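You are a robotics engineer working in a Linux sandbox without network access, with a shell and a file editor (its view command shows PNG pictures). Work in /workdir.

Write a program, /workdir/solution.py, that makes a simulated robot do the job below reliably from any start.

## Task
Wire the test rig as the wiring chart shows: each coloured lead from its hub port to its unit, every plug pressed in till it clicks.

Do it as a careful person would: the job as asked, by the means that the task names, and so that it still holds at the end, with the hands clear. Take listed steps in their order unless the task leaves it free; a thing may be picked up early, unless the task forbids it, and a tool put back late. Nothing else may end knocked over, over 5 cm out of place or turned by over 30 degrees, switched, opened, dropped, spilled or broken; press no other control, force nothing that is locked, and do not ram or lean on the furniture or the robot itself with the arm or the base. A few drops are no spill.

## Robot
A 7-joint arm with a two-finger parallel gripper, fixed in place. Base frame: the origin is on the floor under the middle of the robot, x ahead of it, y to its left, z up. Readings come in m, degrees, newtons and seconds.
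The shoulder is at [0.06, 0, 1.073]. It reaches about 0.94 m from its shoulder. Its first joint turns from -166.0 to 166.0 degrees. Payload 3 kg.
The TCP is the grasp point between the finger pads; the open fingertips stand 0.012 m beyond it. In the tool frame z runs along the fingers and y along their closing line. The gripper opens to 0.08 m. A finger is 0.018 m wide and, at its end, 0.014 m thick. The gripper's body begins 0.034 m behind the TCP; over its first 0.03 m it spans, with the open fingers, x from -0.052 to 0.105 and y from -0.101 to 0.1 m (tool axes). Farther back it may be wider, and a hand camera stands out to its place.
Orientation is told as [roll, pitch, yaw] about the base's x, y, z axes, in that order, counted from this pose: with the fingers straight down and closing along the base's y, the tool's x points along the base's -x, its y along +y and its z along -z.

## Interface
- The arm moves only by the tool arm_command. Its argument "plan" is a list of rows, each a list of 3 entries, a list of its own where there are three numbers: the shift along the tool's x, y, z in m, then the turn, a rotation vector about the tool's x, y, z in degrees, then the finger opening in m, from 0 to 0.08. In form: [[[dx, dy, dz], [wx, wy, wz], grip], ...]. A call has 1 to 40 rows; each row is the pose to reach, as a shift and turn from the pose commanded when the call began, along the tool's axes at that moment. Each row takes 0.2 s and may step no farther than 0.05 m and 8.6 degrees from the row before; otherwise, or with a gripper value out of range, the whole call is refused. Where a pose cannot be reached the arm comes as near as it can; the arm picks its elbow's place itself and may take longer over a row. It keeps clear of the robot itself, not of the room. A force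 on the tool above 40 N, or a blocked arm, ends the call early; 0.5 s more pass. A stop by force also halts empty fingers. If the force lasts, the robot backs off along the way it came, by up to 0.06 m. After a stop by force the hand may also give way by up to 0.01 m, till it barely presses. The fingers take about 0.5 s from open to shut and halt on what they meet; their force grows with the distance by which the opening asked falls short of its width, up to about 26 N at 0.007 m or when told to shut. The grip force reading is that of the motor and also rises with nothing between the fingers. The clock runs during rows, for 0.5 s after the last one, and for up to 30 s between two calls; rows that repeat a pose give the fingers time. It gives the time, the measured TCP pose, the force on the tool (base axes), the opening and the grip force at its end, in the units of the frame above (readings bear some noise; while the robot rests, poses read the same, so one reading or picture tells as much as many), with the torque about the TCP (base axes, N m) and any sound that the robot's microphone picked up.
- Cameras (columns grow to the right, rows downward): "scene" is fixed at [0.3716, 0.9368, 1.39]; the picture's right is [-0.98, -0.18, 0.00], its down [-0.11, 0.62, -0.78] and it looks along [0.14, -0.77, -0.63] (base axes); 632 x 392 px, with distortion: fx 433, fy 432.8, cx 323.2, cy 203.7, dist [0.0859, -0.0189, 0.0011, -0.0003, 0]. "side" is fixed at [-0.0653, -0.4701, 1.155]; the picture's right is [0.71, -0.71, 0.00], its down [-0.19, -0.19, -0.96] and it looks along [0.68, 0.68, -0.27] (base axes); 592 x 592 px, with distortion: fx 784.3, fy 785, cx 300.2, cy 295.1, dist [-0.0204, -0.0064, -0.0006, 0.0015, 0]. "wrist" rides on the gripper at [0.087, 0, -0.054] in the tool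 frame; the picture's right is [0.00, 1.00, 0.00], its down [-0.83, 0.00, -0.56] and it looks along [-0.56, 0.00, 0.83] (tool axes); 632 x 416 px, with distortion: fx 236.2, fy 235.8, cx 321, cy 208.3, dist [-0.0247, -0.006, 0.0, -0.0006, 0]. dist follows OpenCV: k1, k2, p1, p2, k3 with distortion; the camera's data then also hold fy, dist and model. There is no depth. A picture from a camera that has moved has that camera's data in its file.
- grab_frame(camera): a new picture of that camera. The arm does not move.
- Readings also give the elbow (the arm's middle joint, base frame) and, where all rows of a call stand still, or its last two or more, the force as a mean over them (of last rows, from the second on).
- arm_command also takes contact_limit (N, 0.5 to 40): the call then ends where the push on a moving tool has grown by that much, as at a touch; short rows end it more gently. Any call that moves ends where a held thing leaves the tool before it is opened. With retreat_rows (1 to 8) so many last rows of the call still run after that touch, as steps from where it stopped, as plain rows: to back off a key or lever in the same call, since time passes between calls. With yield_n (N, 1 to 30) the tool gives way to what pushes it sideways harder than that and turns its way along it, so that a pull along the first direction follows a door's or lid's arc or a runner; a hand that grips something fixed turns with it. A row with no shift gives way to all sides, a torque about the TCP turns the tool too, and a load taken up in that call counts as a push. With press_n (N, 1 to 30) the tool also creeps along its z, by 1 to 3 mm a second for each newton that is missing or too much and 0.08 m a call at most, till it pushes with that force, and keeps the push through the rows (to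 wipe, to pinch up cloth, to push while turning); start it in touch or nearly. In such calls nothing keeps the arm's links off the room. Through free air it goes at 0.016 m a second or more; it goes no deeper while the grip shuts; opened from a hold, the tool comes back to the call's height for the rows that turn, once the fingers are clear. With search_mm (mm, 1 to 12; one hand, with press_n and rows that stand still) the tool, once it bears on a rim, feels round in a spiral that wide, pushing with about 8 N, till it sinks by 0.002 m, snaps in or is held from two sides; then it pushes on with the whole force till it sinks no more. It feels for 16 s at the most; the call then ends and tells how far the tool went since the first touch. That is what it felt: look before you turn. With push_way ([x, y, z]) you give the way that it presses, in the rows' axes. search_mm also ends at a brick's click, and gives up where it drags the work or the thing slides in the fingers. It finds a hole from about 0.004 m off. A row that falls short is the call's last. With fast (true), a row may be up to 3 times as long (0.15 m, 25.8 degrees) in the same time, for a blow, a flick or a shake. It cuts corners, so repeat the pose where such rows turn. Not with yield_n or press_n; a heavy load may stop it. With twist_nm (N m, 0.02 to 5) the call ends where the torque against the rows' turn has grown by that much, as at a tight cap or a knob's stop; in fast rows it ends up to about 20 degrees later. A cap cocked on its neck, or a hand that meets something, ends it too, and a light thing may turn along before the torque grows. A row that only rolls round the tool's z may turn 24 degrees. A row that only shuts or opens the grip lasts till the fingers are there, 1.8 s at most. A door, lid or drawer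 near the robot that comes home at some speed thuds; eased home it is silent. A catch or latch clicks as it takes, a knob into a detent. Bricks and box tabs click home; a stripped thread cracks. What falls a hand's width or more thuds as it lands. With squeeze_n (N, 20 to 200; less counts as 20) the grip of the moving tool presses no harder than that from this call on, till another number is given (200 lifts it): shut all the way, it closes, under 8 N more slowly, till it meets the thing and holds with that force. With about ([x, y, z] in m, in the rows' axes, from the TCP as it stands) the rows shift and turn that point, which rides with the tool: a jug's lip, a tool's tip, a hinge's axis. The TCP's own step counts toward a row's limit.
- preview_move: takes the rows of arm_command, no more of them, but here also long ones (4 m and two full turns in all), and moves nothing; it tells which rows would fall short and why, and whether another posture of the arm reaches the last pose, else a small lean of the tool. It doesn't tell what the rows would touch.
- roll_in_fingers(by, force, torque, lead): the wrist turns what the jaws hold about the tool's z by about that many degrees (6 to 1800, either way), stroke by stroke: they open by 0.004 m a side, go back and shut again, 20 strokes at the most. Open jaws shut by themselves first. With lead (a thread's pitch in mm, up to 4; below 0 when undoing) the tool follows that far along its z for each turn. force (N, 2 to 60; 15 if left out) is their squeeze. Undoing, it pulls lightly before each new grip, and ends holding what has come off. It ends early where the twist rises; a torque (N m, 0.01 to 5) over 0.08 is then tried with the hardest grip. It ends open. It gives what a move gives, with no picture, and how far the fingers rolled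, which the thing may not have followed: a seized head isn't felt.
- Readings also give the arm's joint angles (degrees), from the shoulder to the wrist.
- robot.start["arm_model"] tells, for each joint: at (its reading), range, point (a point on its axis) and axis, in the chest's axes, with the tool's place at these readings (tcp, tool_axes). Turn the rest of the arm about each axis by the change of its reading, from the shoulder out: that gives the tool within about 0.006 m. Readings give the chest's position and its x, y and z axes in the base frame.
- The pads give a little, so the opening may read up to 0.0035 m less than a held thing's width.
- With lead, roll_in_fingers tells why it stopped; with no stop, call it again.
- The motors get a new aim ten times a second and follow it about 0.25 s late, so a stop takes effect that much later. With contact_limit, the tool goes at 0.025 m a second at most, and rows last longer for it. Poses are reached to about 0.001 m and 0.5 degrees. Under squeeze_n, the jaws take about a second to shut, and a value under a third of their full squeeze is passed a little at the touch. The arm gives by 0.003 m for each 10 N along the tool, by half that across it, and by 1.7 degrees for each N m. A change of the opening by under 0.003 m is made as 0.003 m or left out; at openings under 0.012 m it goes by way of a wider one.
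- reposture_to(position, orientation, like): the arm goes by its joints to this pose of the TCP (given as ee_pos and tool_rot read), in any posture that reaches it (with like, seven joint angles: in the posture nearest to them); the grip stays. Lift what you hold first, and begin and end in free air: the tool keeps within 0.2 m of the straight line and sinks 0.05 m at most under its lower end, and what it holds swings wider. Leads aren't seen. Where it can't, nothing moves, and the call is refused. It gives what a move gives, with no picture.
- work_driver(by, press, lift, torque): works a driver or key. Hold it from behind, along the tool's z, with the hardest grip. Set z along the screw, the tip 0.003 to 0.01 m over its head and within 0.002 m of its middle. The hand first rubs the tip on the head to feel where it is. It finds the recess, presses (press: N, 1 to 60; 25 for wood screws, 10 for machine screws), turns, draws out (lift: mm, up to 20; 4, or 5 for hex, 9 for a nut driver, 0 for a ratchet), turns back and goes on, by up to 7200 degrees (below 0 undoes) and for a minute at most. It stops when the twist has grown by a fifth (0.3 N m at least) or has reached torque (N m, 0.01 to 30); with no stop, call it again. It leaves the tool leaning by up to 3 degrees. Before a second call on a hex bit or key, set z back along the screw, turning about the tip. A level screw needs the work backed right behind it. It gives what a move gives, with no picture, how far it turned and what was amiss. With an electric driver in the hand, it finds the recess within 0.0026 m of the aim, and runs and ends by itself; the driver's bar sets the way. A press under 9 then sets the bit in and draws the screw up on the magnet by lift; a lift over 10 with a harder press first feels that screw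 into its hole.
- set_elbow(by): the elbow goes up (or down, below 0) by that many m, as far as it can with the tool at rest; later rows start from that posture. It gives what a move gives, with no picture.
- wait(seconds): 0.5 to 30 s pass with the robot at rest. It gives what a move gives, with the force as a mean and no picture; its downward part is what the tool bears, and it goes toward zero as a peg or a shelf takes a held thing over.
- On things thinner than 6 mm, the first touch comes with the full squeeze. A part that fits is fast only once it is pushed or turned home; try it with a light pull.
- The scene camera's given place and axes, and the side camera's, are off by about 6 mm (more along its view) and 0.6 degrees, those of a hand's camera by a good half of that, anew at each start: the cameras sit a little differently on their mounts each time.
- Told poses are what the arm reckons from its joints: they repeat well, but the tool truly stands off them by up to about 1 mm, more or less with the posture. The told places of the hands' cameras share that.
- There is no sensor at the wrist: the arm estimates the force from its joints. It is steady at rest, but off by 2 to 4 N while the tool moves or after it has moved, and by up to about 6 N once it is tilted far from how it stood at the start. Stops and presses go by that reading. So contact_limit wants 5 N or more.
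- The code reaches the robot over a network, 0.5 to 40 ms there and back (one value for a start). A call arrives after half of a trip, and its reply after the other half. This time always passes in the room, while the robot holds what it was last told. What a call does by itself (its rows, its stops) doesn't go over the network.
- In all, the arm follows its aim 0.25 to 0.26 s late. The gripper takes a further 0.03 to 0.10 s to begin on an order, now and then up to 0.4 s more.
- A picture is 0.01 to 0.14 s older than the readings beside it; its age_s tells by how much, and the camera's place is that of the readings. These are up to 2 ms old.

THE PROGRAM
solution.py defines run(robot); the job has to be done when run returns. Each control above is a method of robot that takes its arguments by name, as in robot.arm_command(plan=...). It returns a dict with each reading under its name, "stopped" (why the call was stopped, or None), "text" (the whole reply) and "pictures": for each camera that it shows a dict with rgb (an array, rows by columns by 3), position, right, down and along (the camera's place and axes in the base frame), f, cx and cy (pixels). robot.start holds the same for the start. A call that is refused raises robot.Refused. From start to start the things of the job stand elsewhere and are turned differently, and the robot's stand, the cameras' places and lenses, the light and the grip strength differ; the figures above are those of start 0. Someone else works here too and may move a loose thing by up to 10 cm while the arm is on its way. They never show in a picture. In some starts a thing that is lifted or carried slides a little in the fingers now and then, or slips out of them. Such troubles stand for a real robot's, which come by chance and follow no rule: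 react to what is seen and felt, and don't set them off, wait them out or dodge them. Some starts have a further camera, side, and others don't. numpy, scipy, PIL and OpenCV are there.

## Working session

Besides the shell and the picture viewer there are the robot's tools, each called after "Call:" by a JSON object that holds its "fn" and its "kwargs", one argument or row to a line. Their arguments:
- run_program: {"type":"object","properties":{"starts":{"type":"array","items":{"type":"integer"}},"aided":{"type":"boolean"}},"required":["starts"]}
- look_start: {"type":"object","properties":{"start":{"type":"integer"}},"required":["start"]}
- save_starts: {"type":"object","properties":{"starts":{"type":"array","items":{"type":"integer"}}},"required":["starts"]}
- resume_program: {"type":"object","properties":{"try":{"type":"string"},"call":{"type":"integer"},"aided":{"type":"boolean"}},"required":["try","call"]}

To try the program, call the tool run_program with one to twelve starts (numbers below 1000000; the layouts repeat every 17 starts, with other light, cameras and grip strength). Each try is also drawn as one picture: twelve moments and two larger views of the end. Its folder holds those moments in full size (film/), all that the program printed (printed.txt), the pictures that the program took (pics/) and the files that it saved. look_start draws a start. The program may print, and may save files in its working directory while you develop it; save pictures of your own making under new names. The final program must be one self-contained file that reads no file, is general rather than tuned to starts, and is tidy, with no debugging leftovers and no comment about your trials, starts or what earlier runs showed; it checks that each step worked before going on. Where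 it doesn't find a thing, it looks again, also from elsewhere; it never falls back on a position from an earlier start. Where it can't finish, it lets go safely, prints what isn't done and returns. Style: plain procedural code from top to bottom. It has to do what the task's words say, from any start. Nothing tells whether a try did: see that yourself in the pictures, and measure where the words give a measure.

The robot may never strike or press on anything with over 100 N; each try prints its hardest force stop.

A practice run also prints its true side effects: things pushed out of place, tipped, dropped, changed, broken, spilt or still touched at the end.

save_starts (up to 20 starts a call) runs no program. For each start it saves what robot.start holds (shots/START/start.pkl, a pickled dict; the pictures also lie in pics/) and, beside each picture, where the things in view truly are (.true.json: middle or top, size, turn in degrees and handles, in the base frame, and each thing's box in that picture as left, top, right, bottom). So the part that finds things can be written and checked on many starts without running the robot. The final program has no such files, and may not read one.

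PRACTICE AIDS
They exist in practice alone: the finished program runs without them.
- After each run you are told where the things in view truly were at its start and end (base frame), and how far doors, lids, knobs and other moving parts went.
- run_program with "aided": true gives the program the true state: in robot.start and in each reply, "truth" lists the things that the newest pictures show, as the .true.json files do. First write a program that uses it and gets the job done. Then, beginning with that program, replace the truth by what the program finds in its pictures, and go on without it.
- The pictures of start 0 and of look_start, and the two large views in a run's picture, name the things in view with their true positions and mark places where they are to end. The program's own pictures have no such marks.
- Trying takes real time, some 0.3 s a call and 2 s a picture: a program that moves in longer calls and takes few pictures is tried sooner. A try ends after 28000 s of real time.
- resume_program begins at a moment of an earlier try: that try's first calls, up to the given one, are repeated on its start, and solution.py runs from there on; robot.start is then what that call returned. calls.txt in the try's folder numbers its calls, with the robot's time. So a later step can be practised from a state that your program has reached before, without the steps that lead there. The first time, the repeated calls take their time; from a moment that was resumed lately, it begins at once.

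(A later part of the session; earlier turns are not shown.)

View /workdir/v/a.png

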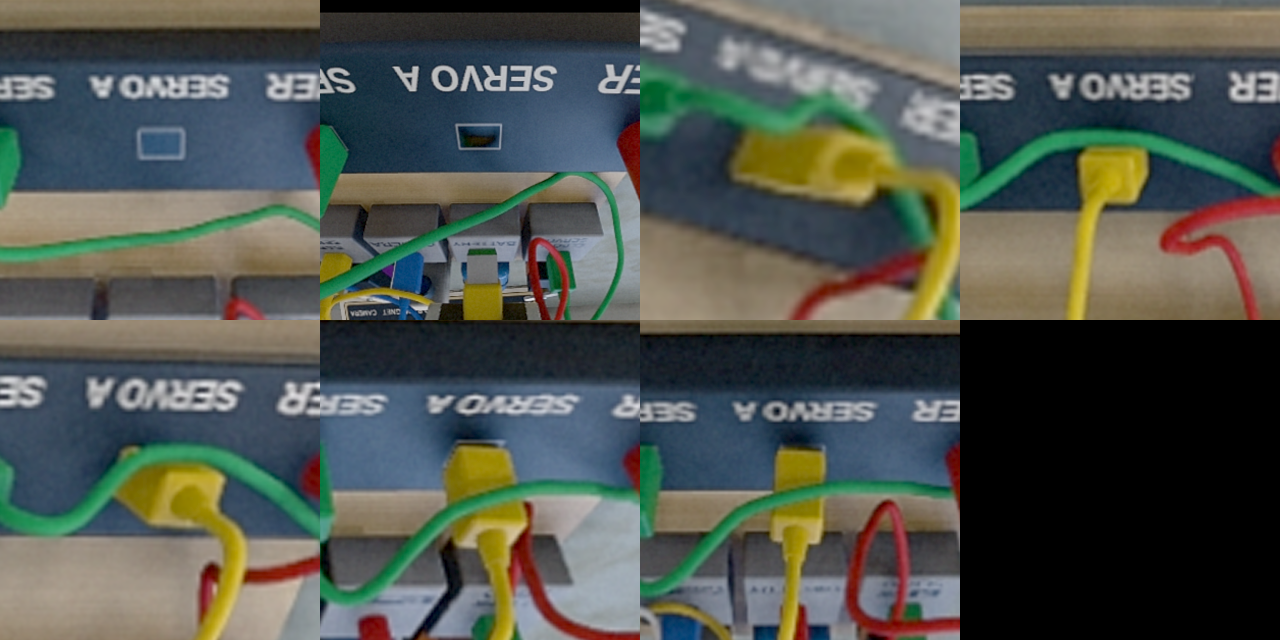

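```bash
cd /workdir && cat dev/build.sh && cat dev/head.py && wc -l src/*.py && grep -n -E "DBG\(|KEEP\(|TP\(|VS\(|SCENE\(" src/*.py
```

```text
cd /workdir; cat dev/head.py src/*.py "$@" > solution.py; python3 -m pyflakes solution.py 2>/dev/null; python3 -c "import ast;ast.parse(open('solution.py').read())"
import pickle as _pk, time as _time, sys as _sys
import numpy as _np
_np.set_printoptions(precision=4, suppress=True, linewidth=200)
_log=open('log.txt','w'); _N=[0]; _T0=_time.time()
def DBG(*a):
    print(*[round(float(x),4) if isinstance(x,(float,_np.floating)) else x for x in a],file=_log,flush=True)
def KEEP(job,picture):
    _N[0]+=1
    who=_sys._getframe(2).f_code.co_name
    name=f'k{_N[0]:03d}_{who}'
    DBG('   pic',name,'real',int(_time.time()-_T0))
    _pk.dump(dict(pic=picture,truth=job['reading'].get('truth'),job={k:v for k,v in job.items() if k not in ('robot','reading')}),open(name+'.pkl','wb'))
def TP(job,c,tag=''):
    T=[t for t in job['reading'].get('truth') or [] if t['name']==c+' plug']
    if T:
        p,A=job['pose']; t=min(T,key=lambda t:_np.linalg.norm(t['centre']-p))
        DBG('   true',tag,c,'rig',to_rig(job['rig'],t['centre']),'tool',(t['centre']-p)@A,'yaw',round(t['yaw']-job['rig'][3]),'tilt',t['tilt'])
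def VS(job,col,p,A,grasp):
    T=[t for t in job['reading'].get('truth') or [] if t['name']==col+' plug']
    c=p+A[:,2]*(PLUGS[col]['nose'][2]-RELIEF)/2
    out=['plug',col,to_rig(job['rig'],p),_np.round(A[:,2]@about_z(job['rig'][3]),2),'roll',round(A[2,1],2),'cost',grasp and round(grasp[0],1)]
    if T:
        t=min(T,key=lambda t:_np.linalg.norm(t['centre']-c))
        out+=['err',_np.round((c-t['centre'])*1000,1),round(_np.degrees(_np.arccos(abs(A[2,2])))-t['tilt']),round((_np.degrees(_np.arctan2(A[1,1],A[0,1]))-t['yaw']+90)%180-90)]
    DBG(*out)
def SCENE(job):
    for cam in ('scene','side'):
        if cam in job['robot'].start['pictures']:
            pic=job['robot'].grab_frame(camera=cam)['pictures'][cam]
            u,v=project(pic,from_rig(job['rig'],[-0.05,0,0.05])); h=int(0.22*pic['f']/_np.linalg.norm(pic['position']-job['rig'][:3]))
            M=_np.array([[1,0,h-u],[0,1,h-v]])*200/h
            cv2.imwrite(f"s{int(job['reading']['time_s']):04d}_{cam}.jpg",cv2.warpAffine(pic['rgb'][:,:,::-1],M,(400,400),flags=cv2.INTER_CUBIC))
  160 src/10_base.py
  179 src/20_arm.py
  267 src/30_rig.py
  160 src/40_plugs.py
   43 src/50_chart.py
  221 src/60_grasp.py
  297 src/70_insert.py
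  171 src/90_run.py
 1498 total
src/20_arm.py:40:    DBG('   .', reading['time_s'], to_rig(job['rig'], pose[0]), reading['tool_rot'], 'F', np.round(np.array(reading.get('mean force', reading['contact_force'])) @ about_z(job['rig'][3]), 1), 'w', reading['gripper_width'], reading['grasp_force'], 'q', [int(a) for a in reading['joint angles']], reading.get('heard', ''))
src/20_arm.py:41:    DBG('NOT FOLLOWED', reading['stopped'], [l for l in reading['text'].split('\n') if l.split(':')[0] not in reading]) if aim is not None and not followed else 0
src/20_arm.py:49:        DBG('! refused', _sys.exc_info()[1])
src/20_arm.py:107:        DBG('! elbow')
src/20_arm.py:131:    DBG('! reposture')
src/20_arm.py:160:    KEEP(job, picture)
src/30_rig.py:121:    DBG('sockets', best[0], good.sum(), errors * 1000, rig)
src/30_rig.py:210:    DBG('calibrate', [len(m[0]) for m in matches], [len(p) for p in pads], fit.x[:10], 'rms', np.sqrt(np.mean(fit.fun ** 2)))
src/30_rig.py:251:    DBG('track', len(centres), shift * [1000, 1000, 1])
src/30_rig.py:259:        DBG('track failed')
src/50_chart.py:29:    DBG('chart', best, ranked[..., -1].min(), (ranked[..., -2] / (ranked[..., -1] + 1e-6)).max())
src/60_grasp.py:114:            DBG('fit', colour, to_rig(job['rig'], place), axes[:, 2] @ about_z(job['rig'][3]), axes[2, 1], guess[2], scores)
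src/60_grasp.py:119:                DBG('! again')
src/60_grasp.py:126:            VS(job, colour, place, axes, plugs[-1]['grasp'])
src/60_grasp.py:179:    DBG('last look', score, 1000 * (place - plug['place']), 'tool z', tool[:, 2] @ about_z(job['rig'][3]), 'y', tool[:, 1] @ about_z(job['rig'][3]))
src/60_grasp.py:185:    VS(job, colour, place, axes, grasp)
src/60_grasp.py:193:        DBG('! blocked')
src/60_grasp.py:205:    DBG('held', held)
src/60_grasp.py:206:    TP(job, colour, 'picked')
src/70_insert.py:66:        DBG('! heavy', job['reading']['grasp_force'], hard) if not light() else 0
src/70_insert.py:81:    TP(job, held['colour'], 'tipped')
src/70_insert.py:107:        TP(job, held['colour'], 'carried')
src/70_insert.py:110:        TP(job, held['colour'], 'wiped')
src/70_insert.py:121:    DBG('lean', lead, 'depth', 1000 * (place[2] - job['pose'][0][2]), np.round(np.array(job['reading']['contact_force']) @ about_z(job['rig'][3]), 1), np.round(np.array(job['reading']['wrist_torque']) @ about_z(job['rig'][3]), 2), job['sounds'])
src/70_insert.py:135:    DBG('felt', 1000 * depth)
src/70_insert.py:164:    TP(job, held['colour'], 'rocked')
src/70_insert.py:215:            DBG('ENTERED', dx, dy)
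src/70_insert.py:217:        TP(job, held['colour'], 'missed')
src/70_insert.py:241:    DBG('stance', *(stance or (None, None)))
src/70_insert.py:253:                TP(job, held['colour'], 'pressed')
src/70_insert.py:290:        DBG('! drag', opening, free)
src/90_run.py:29:            DBG('seat', colour, socket, plug, np.array(bare))
src/90_run.py:30:    DBG('! doubts', {k[1]: round(float(v), 2) for k, v in doubts.items() if v > -0.1})
src/90_run.py:39:    DBG('! grip_seated', socket, stance)
src/90_run.py:48:            TP(job, colour, 'picked')
src/90_run.py:131:        DBG('=====', f'{colour}{at_hub if home else at_unit}_{int(job["reading"]["time_s"])}')
src/90_run.py:160:    DBG(job['wiring'], job['rig'], job['chart'])
src/90_run.py:166:    DBG([len(view(job, from_rig(job["rig"], [0, side, 0]), job["rig"][3], 25, 0.13, 0.22)) for side in (-0.04, 0.04)])
src/90_run.py:171:    KEEP(job, look(job))
```

```bash
cd /workdir && cat src/10_base.py src/20_arm.py src/30_rig.py
```

```text
"""Wires the test rig as its chart shows."""
import cv2
import numpy as np
from scipy.optimize import least_squares
from scipy.spatial.transform import Rotation

DOWN = np.diag([-1.0, 1.0, -1.0])
UP = np.array([0.0, 0.0, 1.0])
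SHOULDER = np.array([0.06, 0.0, 1.073])
EYE = np.array([0.087, 0.0, -0.054])
PAD_MIDDLE = np.array([0.0, 0.0, 0.003])
PAD_FACE, PAD_BACK, PAD_TIP = 0.009, 0.0096, 0.0105

# The rig's frame: origin in the middle of the sockets' plane, x from the hub to the units, y to the left.
COLUMNS = 0.052 * np.array([2, 1, 0, -1, -2])
HUB_X, UNIT_X = -0.079, 0.027
HUB_FRONT, HUB_BACK, HUB_END = -0.105, -0.061, 0.130
UNIT_FRONT, UNIT_BACK = -0.001, 0.044
BOARD_X, BOARD_Y, BOARD_Z, BENCH_Z = 0.115, 0.134, -0.028, -0.044
SOCKETS = np.array([[x, y, 0.0] for x in (HUB_X, UNIT_X) for y in COLUMNS])
USUAL_BENCH = 0.75

# The chart's frame: at the sockets' height under the middle of its hub row, x into its face, which leans back.
CHART_PADS = np.array([[x, 1.5 * y, z] for x, z in ((0.0, 0.0174), (0.0667, 0.1324)) for y in COLUMNS])
CHART_FOOT, CHART_HALF, CHART_TOP, CHART_SLOPE = -0.035, 0.21, 0.225, 1.73

# A plug's frame: origin in the middle of its body, z along the nose, y across its wide side.
# hue is (log red/green, log green/blue); size and nose are extents along the plug's axes.
HALF_BODY, RELIEF = 0.013, 0.010
FULL_LEAN, WIPE_RANGE = 28, 62
HOVER = 0.002
PLUGS = {"blue": dict(hue=(-0.85, -0.5), size=(0.010, 0.017), nose=(0.0045, 0.012, 0.009), round=False),
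         "green": dict(hue=(-1.05, 0.6), size=(0.013, 0.015), nose=(0.008, 0.0115, 0.013), round=False),
         "red": dict(hue=(1.15, 0.1), size=(0.012, 0.012), nose=(0.0055, 0.0055, 0.010), round=True),
         "yellow": dict(hue=(0.18, 1.35), size=(0.013, 0.015), nose=(0.008, 0.0115, 0.013), round=False),
         "white": dict(hue=(0.04, 0.06), size=(0.011, 0.011), nose=(0.0035, 0.0035, 0.014), round=True)}


# ---------------------------------------------------------------- geometry

def about_z(degrees):
    c, s = np.cos(np.radians(degrees)), np.sin(np.radians(degrees))
    return np.array([[c, -s, 0], [s, c, 0], [0, 0, 1]])


def about_y(degrees):
    c, s = np.cos(np.radians(degrees)), np.sin(np.radians(degrees))
    return np.array([[c, 0, s], [0, 1, 0], [-s, 0, c]])


def turn(vector):
    return cv2.Rodrigues(np.asarray(vector, float))[0]


def unit(vector):
    return vector / (np.linalg.norm(vector, axis=-1, keepdims=True) + 1e-12)


def tool_axes(heading, lean=0.0):
    """Fingers down and tipped towards the heading by lean; the hand camera trails behind."""
    return about_z(heading) @ about_y(-lean) @ DOWN


def bearing(point):
    return np.degrees(np.arctan2(point[1] - SHOULDER[1], point[0] - SHOULDER[0]))


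def from_rig(rig, points):
    return np.asarray(points, float) @ about_z(rig[3]).T + rig[:3]


def to_rig(rig, points):
    return (np.asarray(points, float) - rig[:3]) @ about_z(rig[3])


def camera_pose(picture, mount=None):
    """Place and axes of a camera, with the correction for how it sits on its mount."""
    mount = picture.get("mount", np.zeros(6)) if mount is None else mount
    axes = np.array([picture["right"], picture["down"], picture["along"]]).T
    return picture["position"] + axes @ mount[:3], axes @ turn(mount[3:])


def to_pixels(picture, seen):
    depth = np.maximum(seen[..., 2], 1e-3)
    x, y = np.clip(seen[..., 0] / depth, -1.7, 1.7), np.clip(seen[..., 1] / depth, -1.2, 1.2)
    k1, k2, p1, p2, k3 = picture.get("dist", np.zeros(5))
    r = x * x + y * y
    scale = 1 + r * (k1 + r * (k2 + r * k3))
    u = x * scale + 2 * p1 * x * y + p2 * (r + 2 * x * x)
    v = y * scale + p1 * (r + 2 * y * y) + 2 * p2 * x * y
    return np.stack([picture["cx"] + picture["f"] * u, picture["cy"] + picture.get("fy", picture["f"]) * v], -1)


def project(picture, points, mount=None):
    place, axes = camera_pose(picture, mount)
    return to_pixels(picture, (np.asarray(points) - place) @ axes)


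def rays(picture, pixels):
    matrix = np.array([[picture["f"], 0, picture["cx"]], [0, picture.get("fy", picture["f"]), picture["cy"]], [0, 0, 1]])
    flat = cv2.undistortPoints(np.asarray(pixels, float).reshape(-1, 1, 2), matrix,
                               np.asarray(picture.get("dist", np.zeros(5)), float)).reshape(-1, 2)
    place, axes = camera_pose(picture)
    return place, unit(np.c_[flat, np.ones(len(flat))] @ axes.T)


def on_level(picture, pixels, height):
    place, ways = rays(picture, pixels)
    return place + ways * ((height - place[2]) / np.minimum(ways[:, 2:], -1e-3))


def sample(image, pixels, how=cv2.INTER_LINEAR):
    return cv2.remap(image, np.asarray(pixels, np.float32), None, how)


def level_grid(frame, xs, ys, z=0.0):
    """Points of a level grid in a rig-like frame; rows run along its x and columns along its y."""
    x, y = np.meshgrid(xs, ys, indexing="ij")
    return from_rig(frame, np.stack([x, y, np.full_like(x, z)], -1))


def log_colours(picture, dark=8):
    return np.log(cv2.GaussianBlur(picture["rgb"].astype(np.float32), (0, 0), 0.7) + dark)


def box_corners(low, high):
    return np.array([[x, y, z] for x in (low[0], high[0]) for y in (low[1], high[1]) for z in (low[2], high[2])])


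def finger_parts(opening):
    """Corners of the convex pieces of both fingers, in the tool frame."""
    inner = opening / 2
    tip = box_corners((-0.009, inner, -0.0065), (0.009, inner + 0.0145, 0.012))
    shank = np.r_[box_corners((-0.009, inner + 0.008, -0.006), (0.009, inner + 0.016, -0.006)),
                  box_corners((-0.0105, inner + 0.014, -0.045), (0.0105, inner + 0.028, -0.026))]
    return [part * [1, side, 1] for side in (1, -1) for part in (tip, shank)]


def clear_of_hand(picture, margin=1):
    """1 where the picture shows the room and 0 where it shows the gripper."""
    mask = np.ones(picture["rgb"].shape[:2], np.uint8)
    if "tool" in picture:
        place, axes = picture["tool"]
        for part in finger_parts(picture["opening"]):
            hull = cv2.convexHull(np.round(project(picture, part @ axes.T + place) * 16).astype(np.int32))
            cv2.fillConvexPoly(mask, hull, 0, shift=4)
        mask[int(0.91 * len(mask)):] = 0
        mask = cv2.erode(mask, np.ones((2 * margin + 1,) * 2, np.uint8))
    return mask.astype(np.float32)


def fine_peak(scores):
    """Index of the greatest score, to a fraction of a step, and that score."""
    top = np.unravel_index(scores.argmax(), scores.shape)
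    fine = np.array(top, float)
    for axis, index in enumerate(top):
        if 0 < index < scores.shape[axis] - 1:
            low, mid, high = (scores[top[:axis] + (index + k,) + top[axis + 1:]] for k in (-1, 0, 1))
            fine[axis] += 0.5 * (low - high) / min(low - 2 * mid + high, -1e-9)
    return fine, scores[top]


# ---------------------------------------------------------------- moving the arm

def measured_pose(reading):
    return np.array(reading["ee_pos"]), Rotation.from_euler("xyz", reading["tool_rot"], degrees=True).as_matrix() @ DOWN


def stretch(place, axes):
    """Distance from the shoulder to the wrist that a tool pose needs; the straight arm makes 0.719 m."""
    offset = SHOULDER - (place - 0.207 * axes[:, 2])
    along = offset @ axes[:, 2]
    return np.hypot(along, np.linalg.norm(offset - along * axes[:, 2]) - 0.088)


def wrist_state(place, axes):
    """The last joint's angle at a pose with the elbow up, and the elbow's distance from the tool's axis, where the wrist flips."""
    joint = place - 0.207 * axes[:, 2]
    wrist = joint - 0.088 * about_z(bearing(joint))[:, 0]
    for _ in range(4):
        span, along = min(np.linalg.norm(wrist - SHOULDER), 0.719), unit(wrist - SHOULDER)
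        bend = np.arccos(min((span ** 2 + 0.3928 ** 2 - 0.3266 ** 2) / (2 * span * 0.3928), 1)) + 0.2116
        elbow = wrist + 0.384 * (unit(UP - along * along[2]) * np.sin(bend) - along * np.cos(bend))
        offset = (elbow - joint) @ axes * [1, 1, 0]
        wrist = joint + 0.088 * axes @ unit(offset)
    return (np.degrees(np.arctan2(-offset[1], offset[0])) + 210) % 360 - 210, np.linalg.norm(offset)


def listen(job, reading):
    job["sounds"] |= {sound for sound in ("snap", "pop") if sound in str(reading.get("heard", ""))}


def note_reading(job, reading, aim=None):
    """Keeps the newest reading, its sounds, whether the arm followed, and the pose from which the next rows count."""
    pose = measured_pose(reading)
    followed = (aim is not None and not reading["stopped"] and np.linalg.norm(aim[0] - pose[0]) < 0.025
                and angle_between(aim[1], pose[1]) < 3)
    job.update(reading=reading, pose=pose, followed=followed, aim=aim if followed else pose)
    listen(job, reading)
    DBG('   .', reading['time_s'], to_rig(job['rig'], pose[0]), reading['tool_rot'], 'F', np.round(np.array(reading.get('mean force', reading['contact_force'])) @ about_z(job['rig'][3]), 1), 'w', reading['gripper_width'], reading['grasp_force'], 'q', [int(a) for a in reading['joint angles']], reading.get('heard', ''))
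    DBG('NOT FOLLOWED', reading['stopped'], [l for l in reading['text'].split('\n') if l.split(':')[0] not in reading]) if aim is not None and not followed else 0


def command(job, control, aim, **arguments):
    """Calls one of the robot's controls. A refusal counts as a move that the arm didn't follow."""
    try:
        note_reading(job, control(**arguments), aim)
    except job["robot"].Refused:
        DBG('! refused', _sys.exc_info()[1])
        job["followed"] = False
    return job["reading"]


def send(job, poses, grip=None, **options):
    """Runs poses of the base frame as the rows of one call."""
    job["grip"] = job["grip"] if grip is None else float(np.clip(grip, 0, 0.08))
    place, axes = job["aim"]
    plan = [[((p - place) @ axes).tolist(), Rotation.from_matrix(axes.T @ a).as_rotvec(degrees=True).tolist(), job["grip"]]
            for p, a in poses]
    return command(job, job["robot"].arm_command, poses[-1], plan=plan, **options)


def move_through(job, waypoints, grip=None, speed=0.15, spin=40.0, **options):
    """Goes through (place, axes) waypoints with a soft start and end. Tells whether it got there unstopped."""
    poses = [job["aim"]]
    for place, axes in waypoints:
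        poses.append((np.array(place, float), poses[-1][1] if axes is None else axes))
    turns = [Rotation.from_matrix(a[1].T @ b[1]).as_rotvec() for a, b in zip(poses, poses[1:])]
    spans = [max(np.linalg.norm(b[0] - a[0]) / speed, np.degrees(np.linalg.norm(w)) / spin, 1e-4)
             for a, b, w in zip(poses, poses[1:], turns)]
    ends = np.cumsum(spans)
    count = int(np.ceil(ends[-1] / 0.2))
    rows = []
    for moment in ends[-1] * (1 - np.cos(np.pi * np.arange(1, count + 1) / count)) / 2:
        k = min(int(np.searchsorted(ends, moment)), len(spans) - 1)
        share = 1 - (ends[k] - moment) / spans[k]
        rows.append((poses[k][0] + share * (poses[k + 1][0] - poses[k][0]), poses[k][1] @ turn(share * turns[k])))
    while rows:
        start = job["aim"]
        batch = rows[:40]
        far = [k for k, row in enumerate(batch) if angle_between(start[1], row[1]) > 160]
        batch = batch[:far[0]] if far else batch
        rows = rows[len(batch):]
        long_rows = any(np.linalg.norm(a[0] - b[0]) > 0.048 or angle_between(a[1], b[1]) > 8.0
                        for a, b in zip([start] + batch, batch))
        send(job, batch, grip, **(dict(options, fast=True) if long_rows else options))
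        if not job["followed"]:
            return False
    return True


def move(job, place, axes=None, **options):
    return move_through(job, [(place, axes)], **options)


def settle(job):
    """In free air: takes out the drift between the pose from which the rows count and the measured one."""
    (aim, aim_axes), (place, axes) = job["aim"], job["pose"]
    job["aim"] = aim + 0.7 * (place - aim), axes if angle_between(aim_axes, axes) > 0.6 else aim_axes


def raise_elbow(job):
    """Brings the elbow back over the line from the shoulder to the hand, from where it drifts off."""
    sideways = about_z(bearing(job["pose"][0]))[:, 1]
    if abs((job["reading"]["elbow"] - SHOULDER) @ sideways) > 0.07:
        command(job, job["robot"].set_elbow, job["aim"], by=0.3)
        DBG('! elbow')


def wrist_heading(place, axes, last_joint):
    """The tool's heading, counted within the turn that goes with that angle of the last joint."""
    lowest = bearing(place) - last_joint - 180
    return lowest + (np.degrees(np.arctan2(-axes[0, 1], axes[1, 1])) - lowest) % 360


def route(job, place, axes, height):
    """Waypoints that rise to a height, cross over and come down at a pose. The wrist turns upright, the way that it can."""
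    start, end = (np.r_[point[:2], max(point[2], height)] for point in (job["aim"][0], place))
    headings = wrist_heading(*job["aim"], job["reading"]["joint angles"][6]), wrist_heading(place, axes, wrist_state(place, axes)[0])
    between = [(start + share * (end - start), tool_axes(headings[0] + share * (headings[1] - headings[0])))
               for share in (0.2, 0.5, 0.8) if abs(headings[1] - headings[0]) > 20]
    return [(start, None)] + [within_reach(*pose, 0.715) for pose in between + [(end, axes)]] + [(place, axes)]


def fresh_posture(job):
    """Draws the empty hand back into free air, and there sets the arm's joints to a plain posture."""
    place, axes = job["aim"]
    way = bearing(place)
    rest = SHOULDER + about_z(way) @ [0.45, 0, 0.05]
    move_through(job, [(place - 0.12 * axes[:, 2], None), (rest, None)])
    DBG('! reposture')
    command(job, job["robot"].reposture_to, None, position=rest.tolist(), orientation=[0, 0, way], like=[way, -5, 0, 120, 0, 60, 0])


def travel(job, place, axes, grip=None):
    """Takes the empty hand to a pose, by way of a fresh posture if the shoulder is wound up or the arm gets stuck."""
    for awkward in (abs(job["reading"]["joint angles"][0]) > 130, True):
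        if awkward:
            fresh_posture(job)
        if move_through(job, route(job, place, axes, job["rig"][2] + 0.16), grip, speed=0.22, spin=50):
            break
    settle(job)
    return job["followed"]


def angle_between(axes, other):
    return np.degrees(np.arccos(np.clip((np.trace(axes.T @ other) - 1) / 2, -1, 1)))


def set_grip(job, opening):
    return send(job, [job["aim"]], opening)["gripper_width"]


def look(job, camera="wrist"):
    reading = job["robot"].grab_frame(camera=camera)
    listen(job, reading)
    picture = dict(reading["pictures"][camera])
    if camera == "wrist":
        picture.update(mount=job["mount"], tool=job["pose"], opening=job["reading"]["gripper_width"])
    KEEP(job, picture)
    return picture


def within_reach(place, axes, longest=0.70):
    while stretch(place, axes) > longest:
        place = place - 0.01 * about_z(bearing(place))[:, 0]
    return place, axes


def viewing_pose(target, heading, lean, height, back):
    """The tool pose that puts the hand camera that high over a target and that far behind it."""
    axes = tool_axes(heading, lean)
    return target + UP * height - about_z(heading)[:, 0] * back - axes @ EYE, axes


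def view(job, *viewpoint):
    """Takes a picture, with empty open fingers, from as near to a viewing pose as the arm reaches."""
    travel(job, *within_reach(*viewing_pose(*viewpoint)), 0.08)
    return look(job)


# ---------------------------------------------------------------- finding the rig

def rig_guesses(picture, top, middle=(0.5, 0.0), span=0.9, step=0.005):
    """Likely rig poses, best first: a dark bar and a row of grey blocks with a strip of wood between."""
    ticks = np.arange(-span, span, step)
    frame = np.array([middle[0], middle[1], top, 0.0])
    colours = log_colours(picture)
    warm = colours[..., 0] - colours[..., 2]
    warm = np.minimum(warm, 3 * (colours[..., 0] - colours[..., 1]))
    warm = np.clip(warm - np.percentile(warm, 20), 0.0, 0.6)
    on_top = project(picture, level_grid(frame, ticks, ticks))
    seen = sample(np.ones_like(warm), on_top) > 0.99
    in_reach = np.linalg.norm((level_grid(frame, ticks, ticks) - SHOULDER)[..., :2], axis=-1) < 0.95
    layers = [sample(warm, project(picture, level_grid(frame, ticks, ticks, BOARD_Z))), sample(warm, on_top),
              sample(colours.mean(2), on_top)]
    layers = [np.where(seen, layer, np.median(layer[seen]) if seen.any() else 0).astype(np.float32) for layer in layers]
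    half = int(0.2 / step)
    around = level_grid(np.zeros(4), *[np.arange(-half, half + 1) * step] * 2)

    def mean_over(layer, region):
        return cv2.filter2D(layer, -1, (region / region.sum()).astype(np.float32), borderType=cv2.BORDER_REPLICATE)

    found = []
    for heading in range(-96, 97, 6):
        x, y, _ = np.moveaxis(around @ about_z(heading), -1, 0)
        wide = np.abs(y) < HUB_END
        hub = wide & (x > HUB_FRONT + 0.014) & (x < HUB_BACK)
        strip = wide & (x > HUB_BACK + 0.005) & (x < UNIT_FRONT - 0.005)
        blocks = wide & (x > UNIT_FRONT) & (x < UNIT_BACK)
        beside = (np.abs(np.abs(y) - 0.155) < 0.015) & (x > HUB_FRONT) & (x < UNIT_FRONT)
        before = wide & (np.abs(x + 0.15) < 0.015)
        wood = mean_over(layers[0], strip)
        cues = [wood - mean_over(layers[0], beside), wood - mean_over(layers[1], hub),
                wood - mean_over(layers[1], blocks),
                mean_over(layers[2], beside | before | blocks | strip) - mean_over(layers[2], hub)]
        score = np.prod(np.maximum(cues, 0), 0) * seen * in_reach
        i, j = np.unravel_index(score.argmax(), score.shape)
        found.append((score[i, j] ** 0.25, np.array([middle[0] + ticks[i], middle[1] + ticks[j], top, heading])))
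    guesses = []
    for score, rig in sorted(found, key=lambda item: -item[0]):
        if score > 0.1 and all(np.linalg.norm(rig[:2] - other[:2]) > 0.04 or abs(rig[3] - other[3]) > 20 for other in guesses):
            guesses.append(rig)
    return guesses[:3]


PLAN_STEP = 0.0005
PLAN_XS, PLAN_YS = np.arange(-0.135, 0.0751, PLAN_STEP), np.arange(-0.16, 0.1601, PLAN_STEP)


def plan_view(picture, rig):
    """The sockets' plane as seen from straight above: its fine detail, and where it is in view."""
    pixels = project(picture, level_grid(rig, PLAN_XS, PLAN_YS))
    grey = np.sqrt(picture["rgb"].astype(np.float32).mean(2) + 4)
    seen = sample(clear_of_hand(picture, 3), pixels) > 0.99
    flat = sample(grey, pixels, cv2.INTER_CUBIC) * seen
    smooth = cv2.GaussianBlur(flat, (0, 0), 6) / (cv2.GaussianBlur(seen.astype(np.float32), (0, 0), 6) + 1e-6)
    return cv2.GaussianBlur((flat - smooth) * seen, (0, 0), 1.0), seen


def plan_window(centre, half):
    i, j = int(round((centre[0] - PLAN_XS[0]) / PLAN_STEP)), int(round((centre[1] - PLAN_YS[0]) / PLAN_STEP))
    a, b = (int(round(size / PLAN_STEP)) for size in half)
    return slice(i - a, i + a + 1), slice(j - b, j + b + 1)


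def roundness(detail):
    """How much each place is the middle of a small outline that looks the same when turned half round."""
    gx, gy = cv2.Sobel(detail, -1, 0, 1)[::2, ::2], cv2.Sobel(detail, -1, 1, 0)[::2, ::2]
    size = np.hypot(gx, gy)
    gx, gy = (g / (size + 2 * np.median(size) + 1e-6) for g in (gx, gy))
    votes = np.zeros((2,) + gx.shape, np.float32)
    for a in range(0, 8):
        for b in range(-9, 10):
            if a > 0 or b > 0:
                for k, g in enumerate((gx, gy)):
                    votes[k] -= np.roll(g, (a, b), (0, 1)) * np.roll(g, (-a, -b), (0, 1))
    energy = [cv2.boxFilter(g * g, -1, (19, 15), normalize=False) / 2 + 1.5 for g in (gx, gy)]
    return np.minimum(votes[0] / energy[0], votes[1] / energy[1])


def socket_middles(picture, rig):
    """Rig-frame points where the sockets' middles appear, near where they are expected, and which were seen."""
    detail, seen = plan_view(picture, rig)
    points, good = SOCKETS.copy(), np.zeros(len(SOCKETS), bool)
    for k, socket in enumerate(SOCKETS):
        inner, outer = plan_window(socket, (0.009, 0.011)), plan_window(socket, (0.013, 0.015))
        peak, score = fine_peak(cv2.matchTemplate(detail[outer], detail[inner][::-1, ::-1].copy(), cv2.TM_CCOEFF_NORMED))
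        points[k, :2] += (peak - 8) * PLAN_STEP / 2
        good[k] = score > 0.55 and seen[inner].all() and np.abs(peak - 8).max() < 7.5
    return points, good


def fit_sockets(picture, rig):
    """Lays the pattern of ten sockets on a close picture. Gives the rig pose and the picture fitted to it, or None."""
    votes = cv2.GaussianBlur(cv2.dilate(roundness(plan_view(picture, rig)[0]), np.ones((3, 3))), (0, 0), 1)
    votes = np.pad(votes, 30)
    best = (-1.0, None)
    for scale in np.arange(0.92, 1.081, 0.01):
        for angle in np.arange(-8, 8.1, 0.5):
            spots = scale * SOCKETS @ about_z(angle).T
            index = np.round((spots[:, :2] - [PLAN_XS[0], PLAN_YS[0]]) / 0.001).astype(int) + 30
            total = sum(votes[i - 20:i + 21, j - 20:j + 21] for i, j in index)
            peak, score = fine_peak(total)
            if score > best[0]:
                best = (score, spots + np.r_[(peak - 20) * 0.001, 0])
    points, good = best[1], np.ones(len(SOCKETS), bool)
    fitted = dict(picture)
    for _ in range(3):
        pixels = project(fitted, from_rig(rig, points[good]))
        rig = least_squares(lambda r: (project(picture, from_rig(r, SOCKETS[good])) - pixels).ravel(), rig,
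                            loss="soft_l1", x_scale=[1, 1, 1, 500]).x
        fit = least_squares(lambda m: np.r_[(project(picture, from_rig(rig, SOCKETS[good]), picture["mount"] + m) - pixels).ravel(),
                                            10 * m], np.zeros(6), loss="soft_l1", f_scale=0.3)
        fitted["mount"] = picture["mount"] + fit.x
        points, good = socket_middles(fitted, rig)
        if good.sum() < 6:
            return None
    errors = np.linalg.norm(points - SOCKETS, axis=1)
    DBG('sockets', best[0], good.sum(), errors * 1000, rig)
    return (rig, fitted) if (good & (errors < 0.0006)).sum() >= 6 else None


def learn_marks(picture, rig):
    """Remembers how each socket and each half of its label look, to find the rig again by them."""
    detail, seen = plan_view(picture, rig)
    marks = []
    for socket in SOCKETS:
        for shift, half in (((0, 0), (0.009, 0.011)), ((-0.018, 0.01), (0.007, 0.011)), ((-0.018, -0.01), (0.007, 0.011))):
            centre = socket + np.r_[shift, 0]
            if seen[plan_window(centre, half)].all():
                marks.append((centre, np.array(half), detail[plan_window(centre, half)].copy()))
    return marks


def match_marks(picture, rig, marks, reach):
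    """Rig-frame places of the marks that show near their expected places, and the pixels where they do."""
    detail, seen = plan_view(picture, rig)
    centres, spots = [], []
    for centre, half, patch in marks:
        if seen[plan_window(centre, half)].mean() > 0.9:
            scores = cv2.matchTemplate(detail[plan_window(centre, half + reach)], patch, cv2.TM_CCOEFF_NORMED)
            peak, score = fine_peak(scores)
            if score > 0.62:
                centres.append(centre)
                spots.append(centre + np.r_[(peak - (len(scores) - 1) / 2) * PLAN_STEP, 0])
    if len(centres) < 4:
        return np.zeros((0, 3)), np.zeros((0, 2))
    centres, spots = np.array(centres), np.array(spots)
    agree = cv2.estimateAffinePartial2D(centres[:, :2] * 1000, spots[:, :2] * 1000, ransacReprojThreshold=1.5)[1].ravel() > 0
    return centres[agree], project(picture, from_rig(rig, spots[agree]))


def pad_edges(picture):
    """Pixels on the tips and on the backs of the two black finger pads, with the tool axis and the value that each marks."""
    place, axes = picture["tool"]
    grey = cv2.GaussianBlur(picture["rgb"].astype(np.float32).mean(2), (0, 0), 0.5)
    step = 0.0001
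    ys, zs = np.arange(-0.01, 0.02, step), np.arange(-0.02, 0.028, step)
    y, z = np.meshgrid(ys, zs, indexing="ij")
    edges = []
    for side in (1, -1):
        grid = np.stack([np.full_like(y, PAD_FACE), side * (picture["opening"] / 2 + y), z], -1)
        pixels = project(picture, grid @ axes.T + place)
        face = sample(grey, pixels, cv2.INTER_CUBIC)
        level = np.log(np.maximum(face, 0) + 10)
        tip_inside, back_inside = cv2.blur(level, (20, 60)), cv2.blur(level, (130, 20))
        rise_tip = np.roll(tip_inside, (45, -14), (0, 1)) - np.roll(tip_inside, (45, 14), (0, 1))
        rise_back = np.roll(back_inside, (-14, 85), (0, 1)) - np.roll(back_inside, (14, 85), (0, 1))
        corner = (np.minimum(rise_tip, rise_back) + 0.3 * (rise_tip + rise_back))[100:-25, 180:-25]
        i, j = np.array(np.unravel_index(corner.argmax(), corner.shape)) + [100, 180]
        if min(rise_tip[i, j], rise_back[i, j]) < 0.5:
            continue
        for axis, profile, line, value in (
                (2, face[i - 70:i - 20, j - 22:j + 23].mean(0), pixels[i - 45, j - 22:j + 23], PAD_TIP),
                (1, face[i - 18:i + 19, j - 140:j - 30].mean(1), pixels[i - 18:i + 19, j - 85],
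                 side * (picture["opening"] / 2 + PAD_BACK))):
            dark = (profile[-5:].mean() - profile) / (profile[-5:].mean() - profile[:5].mean())
            at = np.clip((dark - 0.25) * 2, 0, 1).sum() - 0.5
            edges.append(([np.interp(at, np.arange(len(line)), line[:, k]) for k in (0, 1)], axis, value))
    return edges


def pad_errors(picture, edges, mount):
    """How far, in the tool frame, the seen pad edges lie from where they are."""
    place, axes = picture["tool"]
    eye, ways = rays(dict(picture, mount=mount), [edge[0] for edge in edges])
    eye, ways = (eye - place) @ axes, ways @ axes
    points = eye + ways * ((PAD_FACE - eye[0]) / ways[:, :1])
    return np.array([point[axis] - value for point, (_, axis, value) in zip(points, edges)])


def calibrate(pictures, rig, marks, pad_weight=2000):
    """Solves for how the hand camera sits and where the rig is, from the rig's marks and the finger pads."""
    matches = [match_marks(picture, rig, marks, 0.014) for picture in pictures]
    pads = [pad_edges(picture) for picture in pictures]

    def errors(x):
        parts = [x[:3] / 0.003, x[3:6] / 0.007]
        for k, (picture, (centres, pixels), edges) in enumerate(zip(pictures, matches, pads)):
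            play = x[10 + 6 * k:16 + 6 * k]
            parts += [(project(picture, from_rig(x[6:10], centres), x[:6] + play) - pixels).ravel() / 0.2,
                      play[:3] / 0.0004, play[3:] / 0.001]
            if edges:
                parts.append(pad_errors(picture, edges, x[:6]) * pad_weight)
        return np.concatenate(parts)

    fit = least_squares(errors, np.r_[np.zeros(6), rig, np.zeros(6 * len(pictures))], loss="soft_l1", f_scale=2, x_scale="jac")
    DBG('calibrate', [len(m[0]) for m in matches], [len(p) for p in pads], fit.x[:10], 'rms', np.sqrt(np.mean(fit.fun ** 2)))
    return fit.x[:6], fit.x[6:10], [len(centres) for centres, _ in matches]


def measure_rig(job, guess):
    """Closes in on a guess, and measures both the rig and the hand camera's seat. Tells whether the rig was there."""
    overview = view(job, guess[:3], bearing(guess) - 20, -10, 0.38, 0.15)
    for rig in rig_guesses(overview, guess[2], guess[:2], 0.35)[:1]:
        middle = from_rig(rig, [-0.03, 0, 0])
        pictures = [view(job, middle, rig[3], -4, 0.18, 0.075)]
        fitted = fit_sockets(pictures[0], rig)
        if fitted:
            rig, marks = fitted[0], learn_marks(fitted[1], fitted[0])
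            pictures += [view(job, middle, rig[3] + swing, -5, 0.2, 0.13) for swing in (65, -50)]
            mount, rig, counts = calibrate(pictures, rig, marks)
            if min(counts) >= 8:
                job.update(mount=mount, rig=rig, marks=marks)
                return True
    return False


def find_rig(job):
    """Tries what the fixed cameras suggest, then looks over the bench with the hand camera."""
    top = job["rig"][2]
    for camera in ("scene", "side", "scene"):
        if camera in job["robot"].start["pictures"]:
            if any(measure_rig(job, guess) for guess in rig_guesses(look(job, camera), top)[:2]):
                return True
    return any(measure_rig(job, np.r_[about_z(way)[:2, 0] * 0.7, top, 0]) for way in (30, 0, 60, -30, -60))


def fit_marks(job, picture, rig, reach):
    """The rig pose near a given one that fits the marks in a picture, or None."""
    centres, pixels = match_marks(picture, rig, job["marks"], reach)
    if len(centres) < 5:
        return None

    def errors(x):
        return np.r_[(project(picture, from_rig(rig + np.insert(x, 2, 0), centres)) - pixels).ravel() / 0.3, x[2]]

    shift = least_squares(errors, np.zeros(3), loss="soft_l1", x_scale=[1, 1, 500]).x
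    DBG('track', len(centres), shift * [1000, 1000, 1])
    return rig + np.insert(shift, 2, 0)


def track_rig(job, picture):
    """Finds the rig again in a picture, also if it has been moved. Tells whether it was seen."""
    rig = fit_marks(job, picture, job["rig"], 0.008)
    if rig is None:
        DBG('track failed')
        for guess in rig_guesses(picture, job["rig"][2], job["rig"][:2], 0.3):
            rough = fit_marks(job, picture, guess, 0.018)
            rig = None if rough is None else fit_marks(job, picture, rough, 0.004)
            if rig is not None:
                break
    if rig is not None:
        job["rig"] = rig
    return rig is not None
```

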